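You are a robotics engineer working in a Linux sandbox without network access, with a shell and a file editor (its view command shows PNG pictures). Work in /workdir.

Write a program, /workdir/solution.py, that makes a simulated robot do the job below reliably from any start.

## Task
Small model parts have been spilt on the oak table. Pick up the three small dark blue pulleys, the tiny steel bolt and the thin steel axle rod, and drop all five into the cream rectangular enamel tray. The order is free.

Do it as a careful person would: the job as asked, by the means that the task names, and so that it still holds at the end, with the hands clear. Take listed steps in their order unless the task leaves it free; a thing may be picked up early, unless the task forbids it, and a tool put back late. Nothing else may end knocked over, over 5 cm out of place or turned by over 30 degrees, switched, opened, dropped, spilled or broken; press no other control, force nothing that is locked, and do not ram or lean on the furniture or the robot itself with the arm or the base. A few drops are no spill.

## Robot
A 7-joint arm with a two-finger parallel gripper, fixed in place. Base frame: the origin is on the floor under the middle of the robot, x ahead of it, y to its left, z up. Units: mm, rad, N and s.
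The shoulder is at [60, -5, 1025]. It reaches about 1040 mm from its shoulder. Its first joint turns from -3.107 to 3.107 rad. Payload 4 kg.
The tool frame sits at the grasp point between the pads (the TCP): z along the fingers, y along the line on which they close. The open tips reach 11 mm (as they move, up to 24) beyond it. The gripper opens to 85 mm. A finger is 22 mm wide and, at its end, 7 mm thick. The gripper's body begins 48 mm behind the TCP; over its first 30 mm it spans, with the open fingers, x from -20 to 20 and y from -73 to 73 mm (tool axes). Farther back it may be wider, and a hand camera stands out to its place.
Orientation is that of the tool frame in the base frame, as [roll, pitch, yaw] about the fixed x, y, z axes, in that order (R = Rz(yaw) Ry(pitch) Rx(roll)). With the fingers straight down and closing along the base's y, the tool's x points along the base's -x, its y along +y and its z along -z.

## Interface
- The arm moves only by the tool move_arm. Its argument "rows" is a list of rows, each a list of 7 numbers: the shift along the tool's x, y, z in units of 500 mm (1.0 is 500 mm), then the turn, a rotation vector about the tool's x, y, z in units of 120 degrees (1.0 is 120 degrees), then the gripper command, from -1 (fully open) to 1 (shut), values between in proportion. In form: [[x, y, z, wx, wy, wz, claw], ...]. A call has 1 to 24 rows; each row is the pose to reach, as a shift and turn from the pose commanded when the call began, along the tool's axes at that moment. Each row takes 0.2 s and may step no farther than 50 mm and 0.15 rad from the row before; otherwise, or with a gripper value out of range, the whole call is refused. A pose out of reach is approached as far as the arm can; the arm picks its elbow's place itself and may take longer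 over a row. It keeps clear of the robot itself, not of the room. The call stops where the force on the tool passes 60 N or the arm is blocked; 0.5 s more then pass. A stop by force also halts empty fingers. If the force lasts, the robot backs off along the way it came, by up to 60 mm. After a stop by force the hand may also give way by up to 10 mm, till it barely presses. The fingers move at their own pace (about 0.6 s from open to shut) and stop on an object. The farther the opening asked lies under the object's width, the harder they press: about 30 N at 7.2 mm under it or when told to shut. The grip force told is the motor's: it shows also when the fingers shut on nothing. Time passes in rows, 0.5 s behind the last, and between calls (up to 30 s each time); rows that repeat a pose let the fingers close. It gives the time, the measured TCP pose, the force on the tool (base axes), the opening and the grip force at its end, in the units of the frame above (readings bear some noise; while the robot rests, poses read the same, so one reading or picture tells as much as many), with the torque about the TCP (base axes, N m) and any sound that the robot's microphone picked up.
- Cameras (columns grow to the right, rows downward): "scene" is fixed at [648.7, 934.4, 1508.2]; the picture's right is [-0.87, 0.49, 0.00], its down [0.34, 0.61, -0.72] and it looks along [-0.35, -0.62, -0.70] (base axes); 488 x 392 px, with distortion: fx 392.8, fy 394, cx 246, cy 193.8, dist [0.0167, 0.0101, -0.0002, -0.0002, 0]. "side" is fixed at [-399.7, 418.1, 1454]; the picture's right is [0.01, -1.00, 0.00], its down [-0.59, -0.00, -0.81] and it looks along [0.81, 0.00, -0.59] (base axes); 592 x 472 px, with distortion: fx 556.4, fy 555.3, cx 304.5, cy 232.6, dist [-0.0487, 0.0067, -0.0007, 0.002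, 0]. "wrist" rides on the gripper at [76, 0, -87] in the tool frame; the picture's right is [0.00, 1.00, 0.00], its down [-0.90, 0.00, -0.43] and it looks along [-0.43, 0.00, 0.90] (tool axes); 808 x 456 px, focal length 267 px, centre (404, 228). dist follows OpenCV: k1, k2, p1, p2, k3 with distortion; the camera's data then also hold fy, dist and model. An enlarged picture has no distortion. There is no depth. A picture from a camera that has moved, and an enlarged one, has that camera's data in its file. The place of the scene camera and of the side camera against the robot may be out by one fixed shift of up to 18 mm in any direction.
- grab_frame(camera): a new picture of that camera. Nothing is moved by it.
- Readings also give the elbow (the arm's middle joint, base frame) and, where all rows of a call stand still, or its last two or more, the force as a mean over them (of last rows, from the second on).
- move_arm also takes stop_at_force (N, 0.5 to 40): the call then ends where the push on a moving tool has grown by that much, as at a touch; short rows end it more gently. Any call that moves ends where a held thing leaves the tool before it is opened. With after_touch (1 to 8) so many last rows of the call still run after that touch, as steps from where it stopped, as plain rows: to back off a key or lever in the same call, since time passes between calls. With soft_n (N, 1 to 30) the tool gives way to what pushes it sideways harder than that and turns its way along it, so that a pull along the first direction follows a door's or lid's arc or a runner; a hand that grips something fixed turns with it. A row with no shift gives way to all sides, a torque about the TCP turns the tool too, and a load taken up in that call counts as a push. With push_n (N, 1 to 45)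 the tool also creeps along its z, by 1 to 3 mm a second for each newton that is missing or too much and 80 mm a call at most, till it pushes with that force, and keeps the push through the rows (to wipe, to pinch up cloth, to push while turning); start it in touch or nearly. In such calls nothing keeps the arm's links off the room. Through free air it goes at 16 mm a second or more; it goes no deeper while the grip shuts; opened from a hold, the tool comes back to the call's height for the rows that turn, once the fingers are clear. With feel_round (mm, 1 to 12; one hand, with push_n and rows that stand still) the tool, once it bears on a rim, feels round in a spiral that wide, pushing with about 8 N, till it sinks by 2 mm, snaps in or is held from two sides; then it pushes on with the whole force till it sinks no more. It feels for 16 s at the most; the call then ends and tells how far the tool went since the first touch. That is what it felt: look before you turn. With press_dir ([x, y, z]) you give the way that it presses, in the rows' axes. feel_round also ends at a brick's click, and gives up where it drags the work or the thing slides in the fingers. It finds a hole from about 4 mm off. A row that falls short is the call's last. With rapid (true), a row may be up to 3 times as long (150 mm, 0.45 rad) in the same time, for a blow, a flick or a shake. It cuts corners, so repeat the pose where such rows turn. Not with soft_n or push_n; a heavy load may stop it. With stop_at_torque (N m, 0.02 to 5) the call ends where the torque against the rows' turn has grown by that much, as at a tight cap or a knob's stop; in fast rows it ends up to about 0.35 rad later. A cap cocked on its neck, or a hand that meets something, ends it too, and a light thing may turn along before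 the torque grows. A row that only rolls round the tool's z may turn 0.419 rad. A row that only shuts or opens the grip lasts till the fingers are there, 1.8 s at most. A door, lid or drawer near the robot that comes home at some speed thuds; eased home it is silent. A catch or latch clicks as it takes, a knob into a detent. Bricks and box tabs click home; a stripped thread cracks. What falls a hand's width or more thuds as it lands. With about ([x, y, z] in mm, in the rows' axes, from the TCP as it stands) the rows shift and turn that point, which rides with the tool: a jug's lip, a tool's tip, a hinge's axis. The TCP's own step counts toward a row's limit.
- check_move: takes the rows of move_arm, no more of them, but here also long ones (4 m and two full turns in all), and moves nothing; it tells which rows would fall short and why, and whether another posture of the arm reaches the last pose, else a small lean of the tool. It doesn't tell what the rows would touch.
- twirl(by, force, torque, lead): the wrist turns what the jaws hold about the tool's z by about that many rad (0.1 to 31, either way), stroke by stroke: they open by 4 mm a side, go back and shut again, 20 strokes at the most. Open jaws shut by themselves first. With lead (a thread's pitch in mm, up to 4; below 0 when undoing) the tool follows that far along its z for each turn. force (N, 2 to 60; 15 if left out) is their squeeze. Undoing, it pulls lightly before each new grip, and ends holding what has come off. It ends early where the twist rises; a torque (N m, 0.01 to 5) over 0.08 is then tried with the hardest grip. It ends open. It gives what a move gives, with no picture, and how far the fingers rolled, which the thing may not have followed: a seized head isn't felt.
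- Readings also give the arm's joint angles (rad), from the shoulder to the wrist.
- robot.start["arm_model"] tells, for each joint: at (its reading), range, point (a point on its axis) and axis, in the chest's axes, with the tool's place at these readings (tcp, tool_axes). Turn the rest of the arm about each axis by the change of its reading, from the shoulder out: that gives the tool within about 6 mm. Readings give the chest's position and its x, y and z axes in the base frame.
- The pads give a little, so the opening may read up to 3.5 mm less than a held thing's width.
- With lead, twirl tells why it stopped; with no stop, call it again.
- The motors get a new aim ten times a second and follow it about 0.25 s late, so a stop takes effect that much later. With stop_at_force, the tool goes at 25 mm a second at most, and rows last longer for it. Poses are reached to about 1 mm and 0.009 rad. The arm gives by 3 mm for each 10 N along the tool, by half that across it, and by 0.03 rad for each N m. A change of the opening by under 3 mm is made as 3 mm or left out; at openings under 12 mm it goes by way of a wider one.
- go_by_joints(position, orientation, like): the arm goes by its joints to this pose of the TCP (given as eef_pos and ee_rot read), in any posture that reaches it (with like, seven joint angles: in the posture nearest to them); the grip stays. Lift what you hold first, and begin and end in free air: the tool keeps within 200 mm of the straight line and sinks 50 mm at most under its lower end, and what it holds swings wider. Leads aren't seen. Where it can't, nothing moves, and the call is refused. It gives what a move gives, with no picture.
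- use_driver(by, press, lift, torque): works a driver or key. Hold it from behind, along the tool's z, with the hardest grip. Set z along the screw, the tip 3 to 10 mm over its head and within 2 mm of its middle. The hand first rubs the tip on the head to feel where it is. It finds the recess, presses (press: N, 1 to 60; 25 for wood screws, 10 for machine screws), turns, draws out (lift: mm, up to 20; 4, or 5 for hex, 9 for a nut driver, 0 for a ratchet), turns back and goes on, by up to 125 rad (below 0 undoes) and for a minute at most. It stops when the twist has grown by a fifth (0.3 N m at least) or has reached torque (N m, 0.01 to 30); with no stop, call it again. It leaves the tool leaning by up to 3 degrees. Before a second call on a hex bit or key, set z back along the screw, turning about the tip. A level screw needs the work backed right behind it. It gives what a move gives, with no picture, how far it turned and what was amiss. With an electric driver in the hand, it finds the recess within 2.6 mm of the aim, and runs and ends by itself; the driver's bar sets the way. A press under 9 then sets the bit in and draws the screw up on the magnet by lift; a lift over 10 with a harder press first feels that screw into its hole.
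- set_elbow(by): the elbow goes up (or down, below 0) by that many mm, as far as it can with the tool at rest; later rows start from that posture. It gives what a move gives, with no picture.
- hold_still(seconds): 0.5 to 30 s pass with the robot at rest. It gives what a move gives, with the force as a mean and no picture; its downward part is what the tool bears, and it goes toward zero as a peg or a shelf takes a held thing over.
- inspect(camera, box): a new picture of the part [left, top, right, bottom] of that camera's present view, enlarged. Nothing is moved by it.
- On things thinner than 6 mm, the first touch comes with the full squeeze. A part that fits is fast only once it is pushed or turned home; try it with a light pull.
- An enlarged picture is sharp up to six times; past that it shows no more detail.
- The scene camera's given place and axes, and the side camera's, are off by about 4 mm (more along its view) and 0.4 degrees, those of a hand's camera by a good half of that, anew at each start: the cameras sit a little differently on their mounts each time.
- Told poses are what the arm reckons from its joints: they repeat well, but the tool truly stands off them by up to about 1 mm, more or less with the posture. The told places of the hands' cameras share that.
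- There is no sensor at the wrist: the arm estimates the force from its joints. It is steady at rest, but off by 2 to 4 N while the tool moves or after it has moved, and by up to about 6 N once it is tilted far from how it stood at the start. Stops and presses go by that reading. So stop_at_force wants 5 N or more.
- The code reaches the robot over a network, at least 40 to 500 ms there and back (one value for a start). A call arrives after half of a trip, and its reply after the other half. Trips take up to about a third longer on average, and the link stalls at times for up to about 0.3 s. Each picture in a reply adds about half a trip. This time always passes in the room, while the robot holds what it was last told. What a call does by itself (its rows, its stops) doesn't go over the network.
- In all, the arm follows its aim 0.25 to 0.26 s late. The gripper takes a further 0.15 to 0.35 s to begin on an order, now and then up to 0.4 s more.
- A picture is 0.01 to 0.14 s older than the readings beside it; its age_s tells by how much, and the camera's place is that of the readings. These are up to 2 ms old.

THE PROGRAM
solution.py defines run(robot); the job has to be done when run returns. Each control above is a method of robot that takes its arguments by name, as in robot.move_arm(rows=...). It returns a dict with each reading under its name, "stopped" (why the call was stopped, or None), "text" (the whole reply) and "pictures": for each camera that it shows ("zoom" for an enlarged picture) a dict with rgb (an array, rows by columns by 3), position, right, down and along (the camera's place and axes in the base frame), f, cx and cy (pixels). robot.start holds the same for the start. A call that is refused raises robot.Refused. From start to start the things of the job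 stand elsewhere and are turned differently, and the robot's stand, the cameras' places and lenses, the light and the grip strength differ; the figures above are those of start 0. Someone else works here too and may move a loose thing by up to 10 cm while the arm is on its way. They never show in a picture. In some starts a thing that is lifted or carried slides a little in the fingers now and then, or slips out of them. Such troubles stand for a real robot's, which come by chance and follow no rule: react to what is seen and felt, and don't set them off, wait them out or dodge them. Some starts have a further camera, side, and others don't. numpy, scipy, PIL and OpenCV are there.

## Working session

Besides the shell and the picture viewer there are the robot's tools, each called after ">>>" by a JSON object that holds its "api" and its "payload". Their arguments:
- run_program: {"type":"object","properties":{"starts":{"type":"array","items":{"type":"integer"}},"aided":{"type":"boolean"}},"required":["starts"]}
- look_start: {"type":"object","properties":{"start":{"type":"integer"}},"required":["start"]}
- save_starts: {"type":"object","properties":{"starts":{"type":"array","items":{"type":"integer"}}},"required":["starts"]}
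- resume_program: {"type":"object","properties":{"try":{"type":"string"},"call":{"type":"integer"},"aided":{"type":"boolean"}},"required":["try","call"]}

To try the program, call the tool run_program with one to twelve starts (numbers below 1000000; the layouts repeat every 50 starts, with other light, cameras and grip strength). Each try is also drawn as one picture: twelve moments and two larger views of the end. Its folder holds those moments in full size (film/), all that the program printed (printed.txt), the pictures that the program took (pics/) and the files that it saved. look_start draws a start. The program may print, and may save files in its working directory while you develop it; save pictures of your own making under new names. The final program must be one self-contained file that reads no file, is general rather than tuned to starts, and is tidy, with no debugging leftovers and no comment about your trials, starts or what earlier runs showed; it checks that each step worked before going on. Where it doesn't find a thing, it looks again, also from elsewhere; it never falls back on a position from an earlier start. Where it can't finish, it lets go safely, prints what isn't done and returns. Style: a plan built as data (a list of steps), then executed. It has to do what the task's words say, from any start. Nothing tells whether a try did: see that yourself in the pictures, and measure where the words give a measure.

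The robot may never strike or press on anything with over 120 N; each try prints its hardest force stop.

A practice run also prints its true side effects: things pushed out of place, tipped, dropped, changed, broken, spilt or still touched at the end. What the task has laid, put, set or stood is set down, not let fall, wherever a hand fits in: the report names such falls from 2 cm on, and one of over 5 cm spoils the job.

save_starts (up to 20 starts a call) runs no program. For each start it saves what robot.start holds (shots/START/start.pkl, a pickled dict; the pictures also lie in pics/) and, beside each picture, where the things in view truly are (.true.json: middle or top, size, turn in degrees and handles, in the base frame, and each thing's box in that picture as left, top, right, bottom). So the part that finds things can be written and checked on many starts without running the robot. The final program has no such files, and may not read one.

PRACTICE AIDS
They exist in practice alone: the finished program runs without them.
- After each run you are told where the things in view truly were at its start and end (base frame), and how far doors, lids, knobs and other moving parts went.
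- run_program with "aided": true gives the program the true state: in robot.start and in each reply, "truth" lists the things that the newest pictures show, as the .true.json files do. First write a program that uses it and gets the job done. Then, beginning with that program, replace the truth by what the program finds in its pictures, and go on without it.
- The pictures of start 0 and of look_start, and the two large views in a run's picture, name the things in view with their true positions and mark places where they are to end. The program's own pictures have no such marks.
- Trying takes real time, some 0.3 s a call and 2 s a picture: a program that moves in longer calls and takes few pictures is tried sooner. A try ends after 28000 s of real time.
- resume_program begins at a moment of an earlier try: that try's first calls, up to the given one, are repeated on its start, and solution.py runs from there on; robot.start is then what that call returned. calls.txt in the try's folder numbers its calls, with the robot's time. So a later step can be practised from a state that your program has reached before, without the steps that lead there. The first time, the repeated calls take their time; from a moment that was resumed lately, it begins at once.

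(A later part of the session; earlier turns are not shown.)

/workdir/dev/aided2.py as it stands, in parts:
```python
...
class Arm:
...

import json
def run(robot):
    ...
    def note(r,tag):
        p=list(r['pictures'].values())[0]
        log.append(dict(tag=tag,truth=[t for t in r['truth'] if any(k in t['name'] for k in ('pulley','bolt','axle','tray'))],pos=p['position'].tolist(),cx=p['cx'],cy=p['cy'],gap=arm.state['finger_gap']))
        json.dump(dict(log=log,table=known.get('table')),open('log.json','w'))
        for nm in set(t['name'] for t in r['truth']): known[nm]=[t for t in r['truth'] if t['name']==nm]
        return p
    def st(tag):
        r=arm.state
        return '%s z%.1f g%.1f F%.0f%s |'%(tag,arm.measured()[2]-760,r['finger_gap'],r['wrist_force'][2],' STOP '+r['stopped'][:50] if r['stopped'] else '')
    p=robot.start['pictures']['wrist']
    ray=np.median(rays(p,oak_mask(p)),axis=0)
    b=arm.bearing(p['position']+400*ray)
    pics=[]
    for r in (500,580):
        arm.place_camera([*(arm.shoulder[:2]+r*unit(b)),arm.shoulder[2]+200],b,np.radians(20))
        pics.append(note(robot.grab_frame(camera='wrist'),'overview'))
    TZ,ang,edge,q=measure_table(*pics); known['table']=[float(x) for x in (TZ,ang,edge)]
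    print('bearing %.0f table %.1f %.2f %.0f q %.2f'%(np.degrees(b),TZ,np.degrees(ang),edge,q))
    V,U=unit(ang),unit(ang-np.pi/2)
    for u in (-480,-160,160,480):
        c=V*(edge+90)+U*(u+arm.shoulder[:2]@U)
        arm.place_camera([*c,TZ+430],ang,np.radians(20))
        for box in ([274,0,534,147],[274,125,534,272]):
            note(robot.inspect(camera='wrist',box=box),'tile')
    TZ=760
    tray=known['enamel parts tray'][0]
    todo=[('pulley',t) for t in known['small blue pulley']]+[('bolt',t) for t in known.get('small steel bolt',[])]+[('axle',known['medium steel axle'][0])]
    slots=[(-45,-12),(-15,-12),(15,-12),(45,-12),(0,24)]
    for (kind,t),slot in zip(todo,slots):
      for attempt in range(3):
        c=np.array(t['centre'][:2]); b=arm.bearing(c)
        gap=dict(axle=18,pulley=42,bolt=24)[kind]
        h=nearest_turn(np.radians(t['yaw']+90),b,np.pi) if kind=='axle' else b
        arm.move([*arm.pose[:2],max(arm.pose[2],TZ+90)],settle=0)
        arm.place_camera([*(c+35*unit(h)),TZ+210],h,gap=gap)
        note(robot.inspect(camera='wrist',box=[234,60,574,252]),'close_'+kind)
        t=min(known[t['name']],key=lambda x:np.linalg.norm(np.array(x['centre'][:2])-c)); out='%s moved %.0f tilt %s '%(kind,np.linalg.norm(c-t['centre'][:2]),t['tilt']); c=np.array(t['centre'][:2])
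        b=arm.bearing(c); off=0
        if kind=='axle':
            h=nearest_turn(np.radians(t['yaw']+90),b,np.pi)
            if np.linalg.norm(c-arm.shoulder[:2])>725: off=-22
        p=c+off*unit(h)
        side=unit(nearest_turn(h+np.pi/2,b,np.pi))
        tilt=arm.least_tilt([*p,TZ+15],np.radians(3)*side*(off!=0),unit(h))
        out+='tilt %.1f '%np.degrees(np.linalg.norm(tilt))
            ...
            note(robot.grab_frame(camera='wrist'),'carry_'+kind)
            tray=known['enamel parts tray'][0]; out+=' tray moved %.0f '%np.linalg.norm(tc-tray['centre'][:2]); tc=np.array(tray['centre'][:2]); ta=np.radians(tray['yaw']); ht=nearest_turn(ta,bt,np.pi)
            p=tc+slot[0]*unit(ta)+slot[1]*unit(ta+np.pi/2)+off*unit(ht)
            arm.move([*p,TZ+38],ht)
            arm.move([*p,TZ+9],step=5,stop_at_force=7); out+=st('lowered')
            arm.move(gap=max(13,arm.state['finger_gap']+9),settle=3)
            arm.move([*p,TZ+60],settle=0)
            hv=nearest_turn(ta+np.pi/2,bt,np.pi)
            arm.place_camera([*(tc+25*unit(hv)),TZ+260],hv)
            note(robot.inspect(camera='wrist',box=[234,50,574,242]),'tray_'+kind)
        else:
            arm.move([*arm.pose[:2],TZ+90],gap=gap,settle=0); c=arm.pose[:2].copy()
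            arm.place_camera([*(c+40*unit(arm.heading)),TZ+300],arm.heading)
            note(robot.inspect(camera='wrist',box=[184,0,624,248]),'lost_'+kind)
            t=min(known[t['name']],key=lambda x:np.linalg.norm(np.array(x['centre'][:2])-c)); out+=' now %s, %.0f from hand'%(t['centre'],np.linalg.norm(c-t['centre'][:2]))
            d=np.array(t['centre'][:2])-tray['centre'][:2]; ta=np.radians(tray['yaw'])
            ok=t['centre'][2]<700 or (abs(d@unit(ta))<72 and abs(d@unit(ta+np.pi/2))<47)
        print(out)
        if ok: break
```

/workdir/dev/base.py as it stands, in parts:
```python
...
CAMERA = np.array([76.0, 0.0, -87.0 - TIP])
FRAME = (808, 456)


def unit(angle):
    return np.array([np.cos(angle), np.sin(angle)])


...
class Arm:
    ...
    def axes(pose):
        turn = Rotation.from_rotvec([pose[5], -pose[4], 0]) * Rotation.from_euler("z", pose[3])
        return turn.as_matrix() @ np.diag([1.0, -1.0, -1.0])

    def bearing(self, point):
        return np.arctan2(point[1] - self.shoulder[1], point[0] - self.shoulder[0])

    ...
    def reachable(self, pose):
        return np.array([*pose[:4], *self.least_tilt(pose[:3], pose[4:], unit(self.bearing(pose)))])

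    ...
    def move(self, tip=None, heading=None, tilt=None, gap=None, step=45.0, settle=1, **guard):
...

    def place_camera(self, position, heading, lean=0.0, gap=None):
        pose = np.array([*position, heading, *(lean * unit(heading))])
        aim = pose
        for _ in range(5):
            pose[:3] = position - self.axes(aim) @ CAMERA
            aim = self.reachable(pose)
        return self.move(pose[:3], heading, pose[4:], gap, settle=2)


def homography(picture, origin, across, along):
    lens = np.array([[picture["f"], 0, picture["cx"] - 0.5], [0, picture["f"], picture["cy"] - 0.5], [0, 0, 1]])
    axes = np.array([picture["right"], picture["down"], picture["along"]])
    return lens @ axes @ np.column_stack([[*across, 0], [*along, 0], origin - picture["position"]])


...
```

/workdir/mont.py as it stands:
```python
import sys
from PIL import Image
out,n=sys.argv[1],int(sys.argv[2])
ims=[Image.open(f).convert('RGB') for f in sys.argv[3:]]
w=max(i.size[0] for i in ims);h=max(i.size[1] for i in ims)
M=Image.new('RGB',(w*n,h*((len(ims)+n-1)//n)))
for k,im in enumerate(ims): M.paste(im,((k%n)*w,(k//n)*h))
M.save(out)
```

```bash
cd /workdir; P=runs/008_start3/pics; ls $P/*.png | tr '\n' ' '| sed 's/runs.008_start3.pics.//g'; python3 mont.py v/a.png 2 $(ls $P/*.png | tail -4)
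```

```text
000_scene.png 000_side.png 000_wrist.png 003_wrist.png 005_wrist.png 008_zoom.png 009_zoom.png 011_zoom.png 012_zoom.png 015_zoom.png 016_zoom.png 019_zoom.png 020_zoom.png 024_zoom.png 033_wrist.png 041_zoom.png 044_zoom.png 054_wrist.png 062_zoom.png 066_zoom.png 075_wrist.png 083_zoom.png 086_zoom.png 095_wrist.png 103_zoom.png 106_zoom.png 115_zoom.png 119_zoom.png 130_zoom.png 
```

View /workdir/v/a.png

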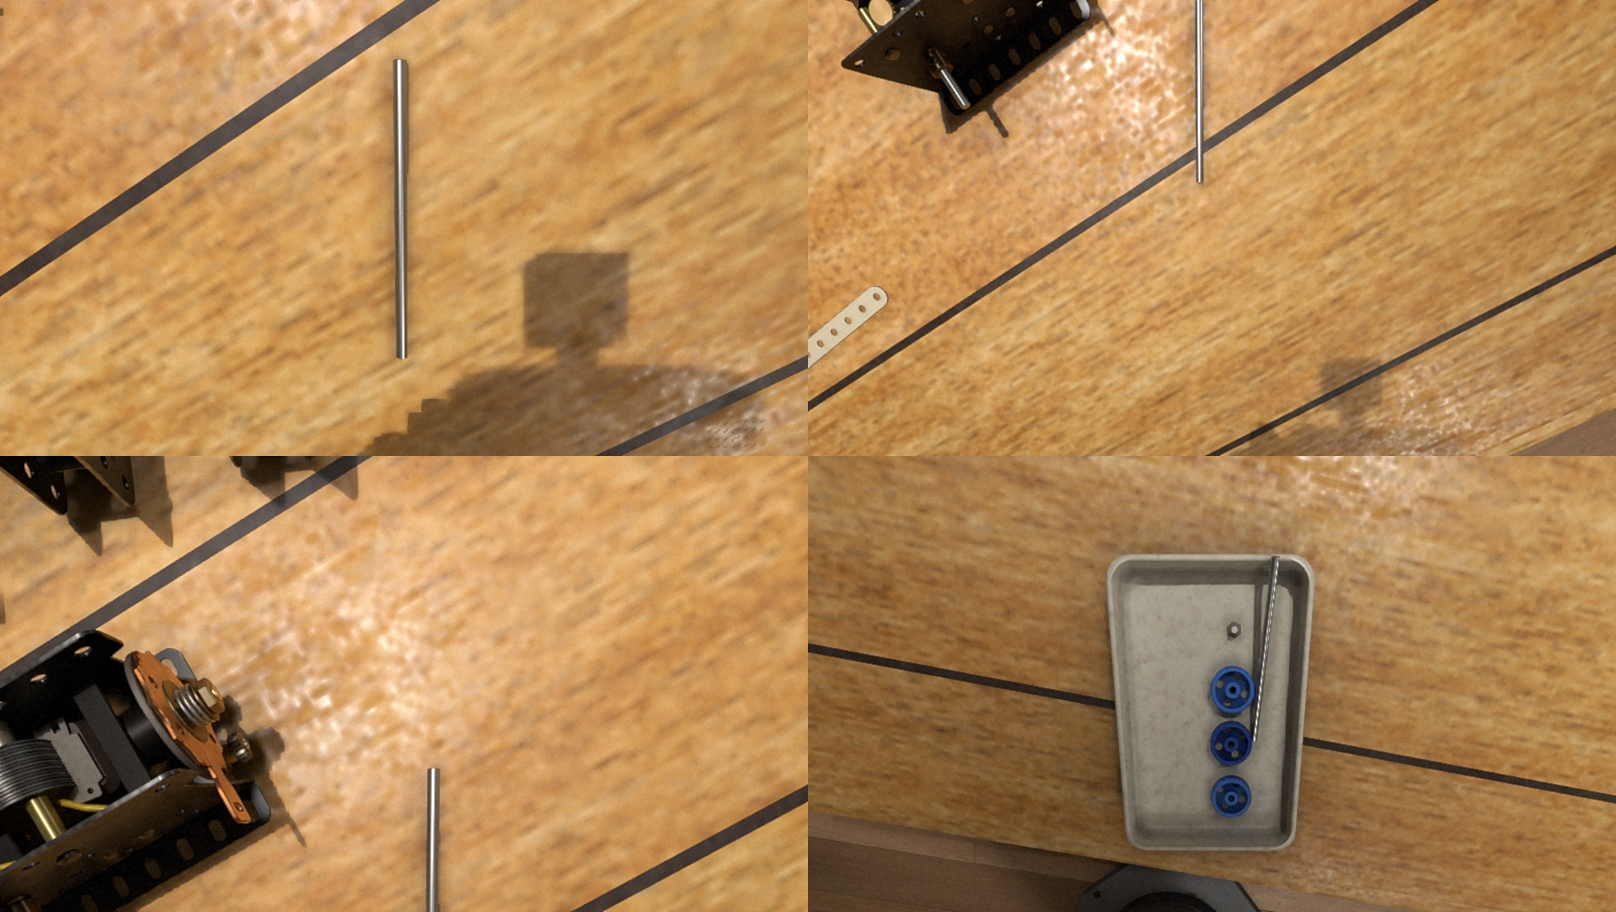

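```bash
cd /workdir; python3 - <<'E'
s=open('dev/base.py').read()
a=s.index('    def place_camera'); b=s.index('def homography')
s=s[:a]+'''    def aim(self, point, distance, heading, gap=None):
        pose = aim = np.array([*point, heading, 0, 0])
        for _ in range(6):
            pose[:3] = point - self.axes(aim) @ (CAMERA + distance * GAZE)
            aim = (aim + self.reachable(pose)) / 2
        return self.move(pose[:3], heading, aim[4:], gap, settle=2)


'''+s[b:]
s=s.replace("FRAME = (808, 456)","FRAME = (808, 456)\nGAZE = np.array([-0.12, 0.0, 0.993])")
open('dev/base.py','w').write(s)
s=open('dev/aided2.py').read()
s=s[s.index('import json'):]
s=s.replace("""    for r in (500,580):
        arm.place_camera([*(arm.shoulder[:2]+r*unit(b)),arm.shoulder[2]+200],b,np.radians(20))
""","""    for r in (470,550):
        arm.move([*(arm.shoulder[:2]+r*unit(b)),arm.shoulder[2]+50],b,np.radians(20)*unit(b),settle=2)
""")
s=s.replace("""        c=V*(edge+90)+U*(u+arm.shoulder[:2]@U)
        arm.place_camera([*c,TZ+430],ang,np.radians(20))
        for box in ([274,0,534,147],[274,125,534,272]):
            note(robot.inspect(camera='wrist',box=box),'tile')
""","""        c=V*(edge+165)+U*(u+arm.shoulder[:2]@U)
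        look(c,ang,'tile',True)
""")
s=s.replace("""    p=robot.start['pictures']""","""    def look(c,h,tag,wide=False,gap=None):
        arm.aim([*c,TZ],450 if wide else 235,h,gap)
        for box in ([[279,0,529,141],[279,105,529,246]] if wide else [[230,34,578,230]]):
            note(robot.inspect(camera='wrist',box=box),tag); log[-1]['centre']=list(map(float,c))
    p=robot.start['pictures']""")
s=s.replace("""        arm.place_camera([*(c+35*unit(h)),TZ+210],h,gap=gap)
        note(robot.inspect(camera='wrist',box=[234,60,574,252]),'close_'+kind)
""","""        look(c,h,'close_'+kind,gap=gap)
""")
s=s.replace("""            arm.place_camera([*(tc+25*unit(hv)),TZ+260],hv)
            note(robot.inspect(camera='wrist',box=[234,50,574,242]),'tray_'+kind)
""","""            look(tc,hv,'tray_'+kind)
""")
s=s.replace("""            arm.place_camera([*(c+40*unit(arm.heading)),TZ+300],arm.heading)
            note(robot.inspect(camera='wrist',box=[184,0,624,248]),'lost_'+kind)
""","""            look(c,arm.bearing(c),'lost_'+kind,True)
""")
s=s.replace("        print(out)\n","        if 'g0.0' in out or 'moved 0 tilt' not in out or 'tray moved 0' not in out: print(out)\n")
s=s.replace("' STOP '+r['stopped'][:50]","' STOP '+r['stopped'][11:30]")
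s+="    json.dump(dict(log=log,table=known.get('table')),open('log.json','w'))\n"
open('dev/drv3.py','w').write(s)
E
cat dev/base.py dev/drv3.py > solution.py
```

```text
(no output)
```

>>> {"api": "run_program", "payload": {"starts": [4,5,9,10,15,19], "aided": true}}

```text
start 4: the program ran to its end; ended at 264 s after 177 calls; force stops 0; side effects: none; picture: runs/009_start4/film.png
truly, at the start (base frame, mm): small blue pulley middle [395.0, 476.0, 765.0], turned 66.0 degrees; enamel parts tray middle [496.0, 285.0, 772.0], turned 153.0 degrees; small blue pulley middle [828.0, 133.0, 765.0], turned 160.0 degrees; small blue pulley middle [264.0, 546.0, 765.0], turned 79.0 degrees; medium steel axle middle [801.0, -13.0, 762.0], turned 97.0 degrees
truly, at the end (base frame, mm): small blue pulley middle [395.0, 476.0, 765.0], turned 66.0 degrees; enamel parts tray middle [496.0, 285.0, 772.0], turned 153.0 degrees; small blue pulley middle [828.0, 133.0, 765.0], turned 160.0 degrees; small blue pulley middle [264.0, 546.0, 765.0], turned 79.0 degrees; small steel bolt middle [751.0, 195.0, 764.0], turned 153.0 degrees; medium steel axle middle [485.0, 264.0, 766.0], turned 63.0 degrees; medium perforated strip middle [647.0, 435.0, 761.0], turned -41.0 degrees; brass flywheel middle [576.0, 548.0, 764.0], turned -45.0 degrees; knurled brush cap middle [807.0, 374.0, 814.0], turned -45.0 degrees; electric motor shaft middle [806.0, 373.0, 792.0], turned to 0.0 degrees (shut 0.0, open 360.0); tie-on ticket middle [650.0, 548.0, 760.0], turned 160.0 degrees; electric motor middle [835.0, 362.0, 792.0], turned -45.0 degrees; red thread middle [734.0, 522.0, 763.0]; electric motor reversing lever middle [863.0, 328.0, 799.0], turned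 to 0.0 degrees (shut 0.0, open 28.0); grease brush middle [517.0, 661.0, 765.0], turned -37.0 degrees; red motor brake lever middle [800.0, 524.0, 788.0], turned to -0.0 degrees (shut 0.0, open 14.0)
truly, parts that move: electric motor shaft turns from 0 (shut) to 360 (open) degrees: 0 at the start, 0 to 0 on the way, 0 at the end; electric motor reversing lever turns from 0 (shut) to 28 (open) degrees: 0 at the start, 0 to 0 on the way, 0 at the end; brown motor brake lever turns from 0 (shut) to 20 (open) degrees: -0 at the start, -0 to -0 on the way, -0 at the end; red motor brake lever turns from 0 (shut) to 14 (open) degrees: -0 at the start, -0 to -0 on the way, -0 at the end; red motor reversing lever turns from 0 (shut) to 16 (open) degrees: -0 at the start, -0 to -0 on the way, -0 at the end; nickel motor brake lever turns from 0 (shut) to 20 (open) degrees: -0 at the start, -0 to -0 on the way, -0 at the end; nickel motor reversing lever turns from 0 (shut) to 24 (open) degrees: -0 at the start, -0 to -0 on the way, -0 at the end; crackle black clockwork motor drive shaft turns from 0 (shut) to 360 (open) degrees: 0 at the start, 0 to 0 on the way, 0 at the end
bearing 28 table 762.9 45.00 480 q 0.97
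pulley moved 0 tilt 0 tilt 0.0 touch z198.2 g42.3 F-1 |closed z201.3 g0.0 F-0 |lifted z194.7 g0.0 F-2 | now [395.0, 476.0, 765.0], 213 from hand
pulley moved 0 tilt 0 tilt 0.0 touch z211.6 g42.3 F-1 |closed z213.7 g0.0 F1 |lifted z212.2 g0.0 F1 | now [395.0, 476.0, 765.0], 201 from hand
pulley moved 0 tilt 0 tilt 0.0 touch z237.6 g42.1 F-2 |closed z239.7 g0.0 F1 |lifted z238.9 g0.0 F-0 | now [395.0, 476.0, 765.0], 198 from hand
pulley moved 0 tilt 0 tilt 9.5 touch z97.2 g41.6 F0 |closed z100.2 g0.0 F1 |lifted z97.8 g0.0 F-0 | now [828.0, 133.0, 765.0], 62 from hand
pulley moved 0 tilt 0 tilt 9.5 touch z84.1 g41.6 F-2 |closed z86.7 g0.0 F-2 |lifted z82.7 g0.0 F1 | now [828.0, 133.0, 765.0], 33 from hand
pulley moved 0 tilt 0 tilt 9.5 touch z87.3 g42.1 F2 |closed z90.1 g0.0 F0 |lifted z86.7 g0.0 F0 | now [828.0, 133.0, 765.0], 31 from hand
pulley moved 0 tilt 0 tilt 0.0 touch z208.2 g41.6 F2 |closed z209.9 g0.0 F-0 |lifted z208.9 g0.0 F1 | now [395.0, 476.0, 765.0], 200 from hand
pulley moved 0 tilt 0 tilt 0.0 touch z217.2 g41.6 F2 |closed z219.5 g0.0 F2 |lifted z218.6 g0.0 F0 | now [395.0, 476.0, 765.0], 196 from hand
pulley moved 0 tilt 0 tilt 0.0 touch z233.5 g42.3 F-0 |closed z235.5 g0.0 F0 |lifted z234.5 g0.0 F-1 | now [395.0, 476.0, 765.0], 192 from hand
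bolt moved 0 tilt 0 tilt 0.0 touch z111.3 g23.7 F1 |closed z111.6 g0.0 F1 |lifted z107.9 g0.0 F-2 | now [751.0, 195.0, 764.0], 53 from hand
bolt moved 0 tilt 0 tilt 0.0 touch z133.9 g23.9 F-2 |closed z134.1 g0.0 F-2 |lifted z125.2 g0.0 F-0 | now [751.0, 195.0, 764.0], 45 from hand
bolt moved 0 tilt 0 tilt 0.0 touch z129.5 g23.9 F-0 |closed z129.4 g0.0 F-0 |lifted z121.6 g0.0 F0 | now [751.0, 195.0, 764.0], 39 from hand

start 5: the program ran to its end; ended at 208 s after 176 calls; force stops 0; side effects: none; picture: runs/009_start5/film.png
truly, at the start (base frame, mm): small blue pulley middle [339.0, 420.0, 765.0], turned -146.0 degrees; enamel parts tray middle [503.0, 321.0, 772.0], turned 125.0 degrees; small blue pulley middle [832.0, 128.0, 765.0], turned 38.0 degrees; small blue pulley middle [111.0, 605.0, 765.0], turned 78.0 degrees; medium steel axle middle [762.0, -22.0, 762.0], turned -98.0 degrees
truly, at the end (base frame, mm): small blue pulley middle [339.0, 420.0, 765.0], turned -146.0 degrees; enamel parts tray middle [503.0, 320.0, 772.0], turned 125.0 degrees; small blue pulley middle [832.0, 128.0, 765.0], turned 38.0 degrees; small blue pulley middle [111.0, 605.0, 765.0], turned 78.0 degrees; medium steel axle middle [504.0, 299.0, 766.0], turned 21.0 degrees; medium perforated strip middle [647.0, 435.0, 761.0], turned -41.0 degrees; brass flywheel middle [576.0, 548.0, 764.0], turned -45.0 degrees; tie-on ticket middle [650.0, 548.0, 760.0], turned 160.0 degrees; knurled brush cap middle [807.0, 374.0, 814.0], turned -45.0 degrees; electric motor shaft middle [806.0, 373.0, 792.0], turned to 0.0 degrees (shut 0.0, open 360.0); red thread middle [734.0, 522.0, 763.0]; electric motor middle [835.0, 362.0, 792.0], turned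 -45.0 degrees; grease brush middle [517.0, 661.0, 765.0], turned -37.0 degrees; electric motor reversing lever middle [863.0, 328.0, 799.0], turned to 0.0 degrees (shut 0.0, open 28.0); red motor brake lever middle [800.0, 524.0, 788.0], turned to -0.0 degrees (shut 0.0, open 14.0); brown motor brake lever middle [840.0, 482.0, 808.0], turned to -0.0 degrees (shut 0.0, open 20.0)
truly, parts that move: electric motor shaft turns from 0 (shut) to 360 (open) degrees: 0 at the start, 0 to 0 on the way, 0 at the end; electric motor reversing lever turns from 0 (shut) to 28 (open) degrees: 0 at the start, 0 to 0 on the way, 0 at the end; nickel motor brake lever turns from 0 (shut) to 20 (open) degrees: -0 at the start, -0 to -0 on the way, -0 at the end; nickel motor reversing lever turns from 0 (shut) to 24 (open) degrees: -0 at the start, -0 to -0 on the way, -0 at the end; crackle black clockwork motor drive shaft turns from 0 (shut) to 360 (open) degrees: 0 at the start, 0 to 0 on the way, 0 at the end; smooth black clockwork motor drive shaft turns from 0 (shut) to 360 (open) degrees: 0 at the start, 0 to 0 on the way, 0 at the end; red motor brake lever turns from 0 (shut) to 14 (open) degrees: -0 at the start, -0 to -0 on the way, -0 at the end; brown motor brake lever turns from 0 (shut) to 20 (open) degrees: -0 at the start, -0 to -0 on the way, -0 at the end
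bearing 28 table 767.2 45.40 484 q 0.94
pulley moved 0 tilt 0 tilt 0.0 touch z173.6 g42.0 F0 |closed z176.2 g0.0 F-0 |lifted z175.2 g0.0 F-0 | now [339.0, 420.0, 765.0], 144 from hand
pulley moved 0 tilt 0 tilt 0.0 touch z274.2 g42.4 F-1 |closed z276.6 g0.0 F-2 |lifted z274.5 g0.0 F-1 | now [339.0, 420.0, 765.0], 130 from hand
pulley moved 0 tilt 0 tilt 0.0 touch z304.0 g41.6 F0 |closed z306.7 g0.0 F-0 |lifted z298.3 g0.0 F-1 | now [339.0, 420.0, 765.0], 123 from hand
pulley moved 0 tilt 0 tilt 10.0 touch z90.1 g42.0 F0 |closed z92.0 g0.0 F0 |lifted z90.9 g0.0 F1 | now [832.0, 128.0, 765.0], 56 from hand
pulley moved 0 tilt 0 tilt 10.0 touch z92.3 g42.0 F-0 |closed z94.3 g0.0 F1 |lifted z89.7 g0.0 F-0 | now [832.0, 128.0, 765.0], 35 from hand
pulley moved 0 tilt 0 tilt 10.0 touch z84.4 g42.4 F0 |closed z87.1 g0.0 F-0 |lifted z85.1 g0.0 F-0 | now [832.0, 128.0, 765.0], 31 from hand
pulley moved 0 tilt 0 tilt 0.0 touch z216.7 g42.0 F0 |closed z219.6 g0.0 F0 |lifted z219.4 g0.0 F-0 | now [339.0, 420.0, 765.0], 156 from hand
pulley moved 0 tilt 0 tilt 0.0 touch z230.6 g42.4 F0 |closed z232.7 g0.0 F-0 |lifted z227.4 g0.0 F-1 | now [339.0, 420.0, 765.0], 143 from hand
pulley moved 0 tilt 0 tilt 0.0 touch z244.1 g42.4 F-0 |closed z247.3 g0.0 F-0 |lifted z239.3 g0.0 F0 | now [339.0, 420.0, 765.0], 134 from hand
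bolt moved 0 tilt 0 tilt 0.0 touch z274.5 g23.7 F-0 |closed z275.0 g0.0 F-1 |lifted z271.1 g0.0 F1 | now [654.0, 373.0, 764.0], 230 from hand
bolt moved 0 tilt 0 tilt 0.0 touch z283.1 g23.9 F1 |closed z283.1 g0.0 F1 |lifted z276.2 g0.0 F1 | now [654.0, 373.0, 764.0], 212 from hand
bolt moved 0 tilt 0 tilt 0.0 touch z281.5 g23.9 F-0 |closed z281.5 g0.0 F0 |lifted z274.4 g0.0 F-0 | now [654.0, 373.0, 764.0], 204 from hand

start 9: the program ran to its end; ended at 159 s after 108 calls; force stops 0; side effects: none; picture: runs/009_start9/film.png
truly, at the start (base frame, mm): small blue pulley middle [133.0, 581.0, 765.0], turned 140.0 degrees; enamel parts tray middle [416.0, 386.0, 772.0], turned -83.0 degrees; small blue pulley middle [712.0, 227.0, 765.0], turned -98.0 degrees; small blue pulley middle [68.0, 604.0, 765.0], turned 70.0 degrees; medium steel axle middle [585.0, 181.0, 762.0], turned 139.0 degrees
truly, at the end (base frame, mm): small blue pulley middle [406.0, 368.0, 769.0], turned 165.0 degrees; enamel parts tray middle [416.0, 386.0, 772.0], turned -83.0 degrees; small blue pulley middle [403.0, 398.0, 769.0], turned -16.0 degrees; small blue pulley middle [399.0, 429.0, 769.0], turned 73.0 degrees; small steel bolt middle [410.0, 340.0, 768.0], turned 158.0 degrees; medium steel axle middle [440.0, 389.0, 766.0], turned -173.0 degrees; brass flywheel middle [505.0, 548.0, 764.0], turned -45.0 degrees; medium perforated strip middle [576.0, 435.0, 761.0], turned -41.0 degrees; tie-on ticket middle [579.0, 548.0, 760.0], turned 160.0 degrees; grease brush middle [447.0, 661.0, 765.0], turned -37.0 degrees; red thread middle [664.0, 522.0, 763.0]; knurled brush cap middle [737.0, 374.0, 814.0], turned -45.0 degrees; electric motor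 shaft middle [736.0, 373.0, 792.0], turned to 0.0 degrees (shut 0.0, open 360.0); grease tin lid middle [502.0, 729.0, 779.0], turned -45.0 degrees; grease tin middle [502.0, 729.0, 771.0], turned -45.0 degrees; red motor brake lever middle [729.0, 524.0, 788.0], turned to -0.0 degrees (shut 0.0, open 14.0)
truly, parts that move: electric motor shaft turns from 0 (shut) to 360 (open) degrees: 0 at the start, 0 to 0 on the way, 0 at the end; electric motor reversing lever turns from 0 (shut) to 28 (open) degrees: 0 at the start, 0 to 0 on the way, 0 at the end; nickel motor reversing lever turns from 0 (shut) to 24 (open) degrees: -0 at the start, -0 to -0 on the way, -0 at the end; nickel motor brake lever turns from 0 (shut) to 20 (open) degrees: -0 at the start, -0 to -0 on the way, -0 at the end; brown motor brake lever turns from 0 (shut) to 20 (open) degrees: -0 at the start, -0 to -0 on the way, -0 at the end; red motor reversing lever turns from 0 (shut) to 16 (open) degrees: -0 at the start, -0 to -0 on the way, -0 at the end; red motor brake lever turns from 0 (shut) to 14 (open) degrees: -0 at the start, -0 to -0 on the way, -0 at the end
bearing 79 table 768.0 45.20 432 q 0.97
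pulley moved 0 tilt 0 tilt 0.0 touch z-1.4 g42.2 F3 STOP row 11: the force o |closed z1.1 g0.0 F1 |lifted z38.4 g0.0 F-1 | now [68.0, 604.0, 765.0], 69 from hand
pulley moved 117 tilt 0 tilt 0.0 touch z-1.3 g42.2 F2 STOP row 11: the force o |closed z0.8 g22.1 F-1 |lifted z37.8 g22.1 F-1 |carried z37.5 g22.1 F-0 | tray moved 0 lowered z8.2 g22.1 F1 |

start 10: the program ran to its end; ended at 215 s after 120 calls; force stops 0; side effects: none; picture: runs/009_start10/film.png
truly, at the start (base frame, mm): small blue pulley middle [311.0, 392.0, 765.0], turned -113.0 degrees; enamel parts tray middle [482.0, 306.0, 772.0], turned -137.0 degrees; small blue pulley middle [587.0, 434.0, 765.0], turned -178.0 degrees; small blue pulley middle [250.0, 711.0, 765.0], turned -115.0 degrees; medium steel axle middle [776.0, 127.0, 762.0], turned -29.0 degrees
truly, at the end (base frame, mm): small blue pulley middle [506.0, 345.0, 769.0], turned -111.0 degrees; enamel parts tray middle [482.0, 305.0, 772.0], turned -137.0 degrees; small blue pulley middle [484.0, 324.0, 769.0], turned -172.0 degrees; small blue pulley middle [464.0, 305.0, 769.0], turned -150.0 degrees; small steel bolt middle [440.0, 283.0, 768.0], turned -77.0 degrees; medium steel axle middle [498.0, 287.0, 766.0], turned -47.0 degrees; medium perforated strip middle [611.0, 470.0, 761.0], turned -41.0 degrees; brass flywheel middle [541.0, 584.0, 764.0], turned -45.0 degrees; tie-on ticket middle [614.0, 584.0, 760.0], turned 160.0 degrees; knurled brush cap middle [772.0, 409.0, 814.0], turned -45.0 degrees; electric motor shaft middle [771.0, 408.0, 792.0], turned to 0.0 degrees (shut 0.0, open 360.0); red thread middle [699.0, 557.0, 763.0]; electric motor middle [800.0, 397.0, 792.0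], turned -45.0 degrees; grease brush middle [482.0, 697.0, 765.0], turned -37.0 degrees; red motor brake lever middle [764.0, 560.0, 788.0], turned to -0.0 degrees (shut 0.0, open 14.0); brown motor brake lever middle [805.0, 518.0, 808.0], turned to -0.0 degrees (shut 0.0, open 20.0)
truly, parts that move: electric motor shaft turns from 0 (shut) to 360 (open) degrees: 0 at the start, 0 to 0 on the way, 0 at the end; electric motor reversing lever turns from 0 (shut) to 28 (open) degrees: 0 at the start, 0 to 0 on the way, 0 at the end; nickel motor reversing lever turns from 0 (shut) to 24 (open) degrees: -0 at the start, -0 to -0 on the way, -0 at the end; nickel motor brake lever turns from 0 (shut) to 20 (open) degrees: -0 at the start, -0 to -0 on the way, -0 at the end; brown motor brake lever turns from 0 (shut) to 20 (open) degrees: -0 at the start, -0 to -0 on the way, -0 at the end; red motor reversing lever turns from 0 (shut) to 16 (open) degrees: -0 at the start, -0 to -0 on the way, -0 at the end; brown motor reversing lever turns from 0 (shut) to -24 (open) degrees: 0 at the start, 0 to 0 on the way, 0 at the end; red motor brake lever turns from 0 (shut) to 14 (open) degrees: -0 at the start, -0 to -0 on the way, -0 at the end
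bearing 38 table 764.2 44.80 488 q 0.97
bolt moved 0 tilt 0 tilt 0.0 touch z-0.2 g24.4 F1 STOP row 11: the force o |closed z-0.2 g0.0 F-0 |lifted z38.3 g0.0 F-1 | now [642.0, 350.0, 764.0], 69 from hand
bolt moved 0 tilt 0 tilt 0.0 touch z-0.4 g24.0 F2 STOP row 11: the force o |closed z-0.1 g7.2 F1 |lifted z38.3 g7.2 F-3 |carried z38.4 g7.2 F-0 | tray moved 1 lowered z8.7 g7.2 F1 |
axle moved 0 tilt 0 tilt 3.0 touch z0.7 g19.2 F1 STOP row 12: the force o |closed z3.2 g0.0 F6 |lifted z22.5 g0.0 F-1 STOP row 3: the held thi | now [775.0, 127.0, 762.0], 22 from hand

start 15: the program ran to its end; ended at 149 s after 96 calls; force stops 0; side effects: none; picture: runs/009_start15/film.png
truly, at the start (base frame, mm): small blue pulley middle [181.0, 594.0, 765.0], turned 125.0 degrees; enamel parts tray middle [405.0, 380.0, 772.0], turned 49.0 degrees; small blue pulley middle [440.0, 208.0, 765.0], turned 35.0 degrees; small blue pulley middle [125.0, 588.0, 765.0], turned 77.0 degrees; medium steel axle middle [819.0, 95.0, 762.0], turned -28.0 degrees
truly, at the end (base frame, mm): small blue pulley middle [385.0, 339.0, 769.0], turned 96.0 degrees; enamel parts tray middle [405.0, 380.0, 772.0], turned 49.0 degrees; small blue pulley middle [404.0, 361.0, 769.0], turned 58.0 degrees; small blue pulley middle [423.0, 384.0, 769.0], turned 40.0 degrees; small steel bolt middle [444.0, 407.0, 768.0], turned -27.0 degrees; medium steel axle middle [386.0, 395.0, 766.0], turned -40.0 degrees; brass flywheel middle [505.0, 548.0, 764.0], turned -45.0 degrees; medium perforated strip middle [576.0, 435.0, 761.0], turned -41.0 degrees; tie-on ticket middle [579.0, 548.0, 760.0], turned 160.0 degrees; grease brush middle [447.0, 661.0, 765.0], turned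 -37.0 degrees; red thread middle [664.0, 522.0, 763.0]; grease tin lid middle [502.0, 729.0, 779.0], turned -45.0 degrees; grease tin middle [502.0, 729.0, 771.0], turned -45.0 degrees; knurled brush cap middle [737.0, 374.0, 814.0], turned -45.0 degrees; electric motor shaft middle [736.0, 373.0, 792.0], turned to 0.0 degrees (shut 0.0, open 360.0); hard felt polishing block middle [367.0, 778.0, 771.0], turned -30.0 degrees
truly, parts that move: electric motor shaft turns from 0 (shut) to 360 (open) degrees: 0 at the start, 0 to 0 on the way, 0 at the end; electric motor reversing lever turns from 0 (shut) to 28 (open) degrees: 0 at the start, 0 to 0 on the way, 0 at the end; nickel motor reversing lever turns from 0 (shut) to 24 (open) degrees: -0 at the start, -0 to -0 on the way, -0 at the end; nickel motor brake lever turns from 0 (shut) to 20 (open) degrees: -0 at the start, -0 to -0 on the way, -0 at the end; brown motor brake lever turns from 0 (shut) to 20 (open) degrees: -0 at the start, -0 to -0 on the way, -0 at the end; red motor reversing lever turns from 0 (shut) to 16 (open) degrees: -0 at the start, -0 to -0 on the way, -0 at the end; brown motor reversing lever turns from 0 (shut) to -24 (open) degrees: 0 at the start, 0 to 0 on the way, 0 at the end; red motor brake lever turns from 0 (shut) to 14 (open) degrees: -0 at the start, -0 to -0 on the way, -0 at the end
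bearing 82 table 762.0 45.00 432 q 0.97
axle moved 0 tilt 0 tilt 5.2 touch z1.7 g16.8 F0 STOP row 11: the force o |closed z1.3 g4.1 F2 |lifted z38.2 g4.1 F-0 |carried z37.4 g4.1 F-1 | tray moved 0 lowered z8.3 g0.0 F0 STOP row 7: the held thi |

start 19: the program ran to its end; ended at 170 s after 96 calls; force stops 0; side effects: none; picture: runs/009_start19/film.png
truly, at the start (base frame, mm): small blue pulley middle [368.0, 467.0, 765.0], turned -42.0 degrees; enamel parts tray middle [518.0, 248.0, 772.0], turned 160.0 degrees; small blue pulley middle [645.0, 387.0, 765.0], turned -15.0 degrees; small blue pulley middle [420.0, 533.0, 765.0], turned -117.0 degrees; medium steel axle middle [826.0, 181.0, 762.0], turned 104.0 degrees
truly, at the end (base frame, mm): small blue pulley middle [564.0, 244.0, 769.0], turned -122.0 degrees; enamel parts tray middle [518.0, 248.0, 772.0], turned 160.0 degrees; small blue pulley middle [536.0, 255.0, 769.0], turned -69.0 degrees; small blue pulley middle [507.0, 265.0, 769.0], turned 170.0 degrees; small steel bolt middle [480.0, 274.0, 768.0], turned -160.0 degrees; medium steel axle middle [511.0, 227.0, 766.0], turned 73.0 degrees; medium perforated strip middle [611.0, 470.0, 761.0], turned -41.0 degrees; knurled brush cap middle [772.0, 409.0, 814.0], turned -45.0 degrees; electric motor shaft middle [771.0, 408.0, 792.0], turned to 0.0 degrees (shut 0.0, open 360.0); electric motor middle [800.0, 397.0, 792.0], turned -45.0 degrees; electric motor reversing lever middle [828.0, 363.0, 799.0], turned to 0.0 degrees (shut 0.0, open 28.0); outer terminal nut middle [826.0, 358.0, 774.0], turned to -0.0 degrees (shut 0.0, open 360.0); inner terminal nut middle [839.0, 371.0, 774.0], turned to 0.0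 degrees (shut 0.0, open 360.0); brass flywheel middle [541.0, 584.0, 764.0], turned -45.0 degrees; tie-on ticket middle [614.0, 584.0, 760.0], turned 160.0 degrees; red thread middle [699.0, 557.0, 763.0]
truly, parts that move: electric motor shaft turns from 0 (shut) to 360 (open) degrees: 0 at the start, 0 to 0 on the way, 0 at the end; electric motor reversing lever turns from 0 (shut) to 28 (open) degrees: 0 at the start, 0 to 0 on the way, 0 at the end; nickel motor reversing lever turns from 0 (shut) to 24 (open) degrees: -0 at the start, -0 to -0 on the way, -0 at the end; outer terminal nut turns from 0 (shut) to 360 (open) degrees: -0 at the start, -0 to -0 on the way, -0 at the end; inner terminal nut turns from 0 (shut) to 360 (open) degrees: 0 at the start, 0 to 0 on the way, 0 at the end; nickel motor brake lever turns from 0 (shut) to 20 (open) degrees: -0 at the start, -0 to -0 on the way, -0 at the end; brown motor brake lever turns from 0 (shut) to 20 (open) degrees: -0 at the start, -0 to -0 on the way, -0 at the end; red motor reversing lever turns from 0 (shut) to 16 (open) degrees: -0 at the start, -0 to -0 on the way, -0 at the end
bearing 71 table 758.5 45.20 480 q 0.95
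axle moved 0 tilt 0 tilt 7.6 touch z2.2 g17.9 F2 STOP row 11: the force o |closed z1.7 g3.9 F2 |lifted z38.7 g3.9 F-1 |carried z37.5 g3.9 F-0 | tray moved 0 lowered z8.8 g0.0 F1 STOP row 7: the held thi |
```

```bash
cd /workdir; ls; cat dev/base.py
```

```text
dev
ls_starts.py
mont.py
pics
runs
shots
solution.py
start0
v
from collections import namedtuple

import cv2
import numpy as np
from scipy.spatial.transform import Rotation

TIP = 24.0
FULL_GAP = 85.0
CAMERA = np.array([76.0, 0.0, -87.0 - TIP])
FRAME = (808, 456)
GAZE = np.array([-0.12, 0.0, 0.993])


def unit(angle):
    return np.array([np.cos(angle), np.sin(angle)])


def wrap(angle, period=2 * np.pi):
    return (angle + period / 2) % period - period / 2


def nearest_turn(angle, reference, period=2 * np.pi):
    return reference + wrap(angle - reference, period)


class Arm:
    def __init__(self, robot):
        self.robot, self.state, self.gap = robot, robot.start, FULL_GAP
        model = robot.start["arm_model"]
        joints = np.array(model["point"])
        self.shoulder = np.array(robot.start["chest position"]) + [*joints[0, :2], joints[1, 2]]
        self.stretch = np.linalg.norm(joints[3] - joints[1]) + np.linalg.norm(joints[5] - joints[3]) - 6
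        self.hand = np.linalg.norm(model["tcp"] - joints[5]) + TIP
        self.heading = self.bearing(self.state["eef_pos"]) + self.state["joint angles"][6]
        self.pose = self.measured()

    def measured(self):
        axes = Rotation.from_euler("xyz", self.state["ee_rot"]).as_matrix()
        fingers = axes[:, 2]
        tilt = fingers[:2] / np.sinc(np.arccos(min(1.0, -fingers[2])) / np.pi)
        side = self.axes([0, 0, 0, 0, *tilt]) @ np.diag([1, -1, -1])
        side = side.T @ axes[:, 0]
        heading = nearest_turn(np.arctan2(side[1], side[0]), self.heading)
        return np.array([*(self.state["eef_pos"] + TIP * fingers), heading, *tilt])

    @staticmethod
    def axes(pose):
        turn = Rotation.from_rotvec([pose[5], -pose[4], 0]) * Rotation.from_euler("z", pose[3])
        return turn.as_matrix() @ np.diag([1.0, -1.0, -1.0])

    def bearing(self, point):
        return np.arctan2(point[1] - self.shoulder[1], point[0] - self.shoulder[0])

    def least_tilt(self, tip, tilt, direction):
        tilts = tilt + np.outer(np.radians(np.arange(0, 50, 0.1)), direction)
        lean = np.linalg.norm(tilts, axis=1)
        fingers = np.column_stack([tilts * np.sinc(lean / np.pi)[:, None], -np.cos(lean)])
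        span = np.linalg.norm(tip - self.hand * fingers - self.shoulder, axis=1)
        return tilts[np.argmax(span <= max(self.stretch, span.min()))]

    def reachable(self, pose):
        return np.array([*pose[:4], *self.least_tilt(pose[:3], pose[4:], unit(self.bearing(pose)))])

    def path(self, goal, step):
        count = max(1, int(np.ceil(np.linalg.norm(goal[:3] - self.pose[:3]) / step)))
        while True:
            poses = [self.pose] + [self.reachable(p) for p in np.linspace(self.pose, goal, count + 1)[1:]]
            turns = Rotation.from_matrix([self.axes(p) for p in poses])
            if (turns[:-1].inv() * turns[1:]).magnitude().max() < 0.14:
                return poses[1:]
            count += 1

    def move(self, tip=None, heading=None, tilt=None, gap=None, step=45.0, settle=1, **guard):
        goal = self.pose.copy()
        for place, value in ((slice(0, 3), tip), (3, heading), (slice(4, 6), tilt)):
            if value is not None:
                goal[place] = value
        if gap is not None:
            self.gap = gap
        poses = self.path(goal, step)
        poses += poses[-1:] * settle
        for first in range(0, len(poses), 24):
            batch = poses[first:first + 24]
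            start = self.axes(self.pose)
            rows = []
            for pose in batch:
                axes = self.axes(pose)
                shift = pose[:3] - self.pose[:3] - TIP * (axes[:, 2] - start[:, 2])
                turn = Rotation.from_matrix(start.T @ axes).as_rotvec()
                rows.append([*(start.T @ shift / 500), *(turn / np.radians(120)), 1 - 2 * self.gap / FULL_GAP])
            self.state = self.robot.move_arm(rows=np.array(rows).tolist(), **guard)
            self.heading = batch[-1][3]
            error = self.measured() - batch[-1]
            if self.state["stopped"] or np.linalg.norm(error[:3]) > 8:
                self.pose = self.measured()
                return False
            self.pose = batch[-1] + 0.4 * error
        return True

    def aim(self, point, distance, heading, gap=None):
        pose = aim = np.array([*point, heading, 0, 0])
        for _ in range(6):
            pose[:3] = point - self.axes(aim) @ (CAMERA + distance * GAZE)
            aim = (aim + self.reachable(pose)) / 2
        return self.move(pose[:3], heading, aim[4:], gap, settle=2)


def homography(picture, origin, across, along):
    lens = np.array([[picture["f"], 0, picture["cx"] - 0.5], [0, picture["f"], picture["cy"] - 0.5], [0, 0, 1]])
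    axes = np.array([picture["right"], picture["down"], picture["along"]])
    return lens @ axes @ np.column_stack([[*across, 0], [*along, 0], origin - picture["position"]])


def oak_mask(picture):
    rgb = cv2.GaussianBlur(picture["rgb"].astype(np.float32), (0, 0), 2)
    yellow = rgb[..., 1] - rgb[..., 2]
    mask = (yellow > 0.62 * np.percentile(yellow, 93)).astype(np.uint8)
    return cv2.morphologyEx(mask, cv2.MORPH_OPEN, np.ones((5, 5))) > 0


def rays(picture, mask):
    rows, cols = np.nonzero(mask)
    offsets = np.column_stack([cols + 0.5 - picture["cx"], rows + 0.5 - picture["cy"]]) / picture["f"]
    return picture["along"] + offsets @ np.array([picture["right"], picture["down"]])


def on_plane(picture, mask, height):
    lines = rays(picture, mask)
    return picture["position"][:2] + lines[:, :2] * (height - picture["position"][2]) / lines[:, 2:]


def detail(picture):
    grey = np.log(picture["rgb"].astype(np.float32).mean(axis=2) + 10)
    return cv2.GaussianBlur(grey, (0, 0), 1) - cv2.GaussianBlur(grey, (0, 0), 5)


def measure_table(first, second):
    top = cv2.morphologyEx(oak_mask(first).astype(np.uint8), cv2.MORPH_CLOSE, np.ones((9, 9)))
    top[FRAME[1] // 2:] = 0
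    top = cv2.erode(top, np.ones((9, 9))) > 0
    a, b = detail(first), detail(second)

    def agreement(height):
        plane = np.array([0, 0, height]), [1, 0], [0, 1]
        warp = homography(second, *plane) @ np.linalg.inv(homography(first, *plane))
        moved = cv2.warpPerspective(b, warp, FRAME, flags=cv2.INTER_LINEAR | cv2.WARP_INVERSE_MAP)
        return np.corrcoef(a[top], moved[top])[0, 1]

    height = max(first["position"][2] - np.arange(300, 700, 3), key=agreement)
    height = max(height + np.arange(-3, 3, 0.5), key=agreement)
    seams = on_plane(first, top & (a < np.percentile(a[top], 3)), height)

    def sharpness(angle):
        depth = seams @ unit(angle)
        return (np.bincount(((depth - depth.min()) / 3).astype(int)) ** 2).sum()

    angle = max(np.radians(np.arange(0, 180, 0.1)), key=sharpness)
    oak = on_plane(first, oak_mask(first), height)
    middle = np.median(oak, axis=0)
    angle = nearest_turn(angle, np.arctan2(middle[1], middle[0]), np.pi)
    counts, bounds = np.histogram(oak @ unit(angle), np.arange(0, 1200, 4))
    edge = bounds[np.argmax(counts > 0.35 * np.percentile(counts, 90))]
    return height, angle, edge, agreement(height)
```

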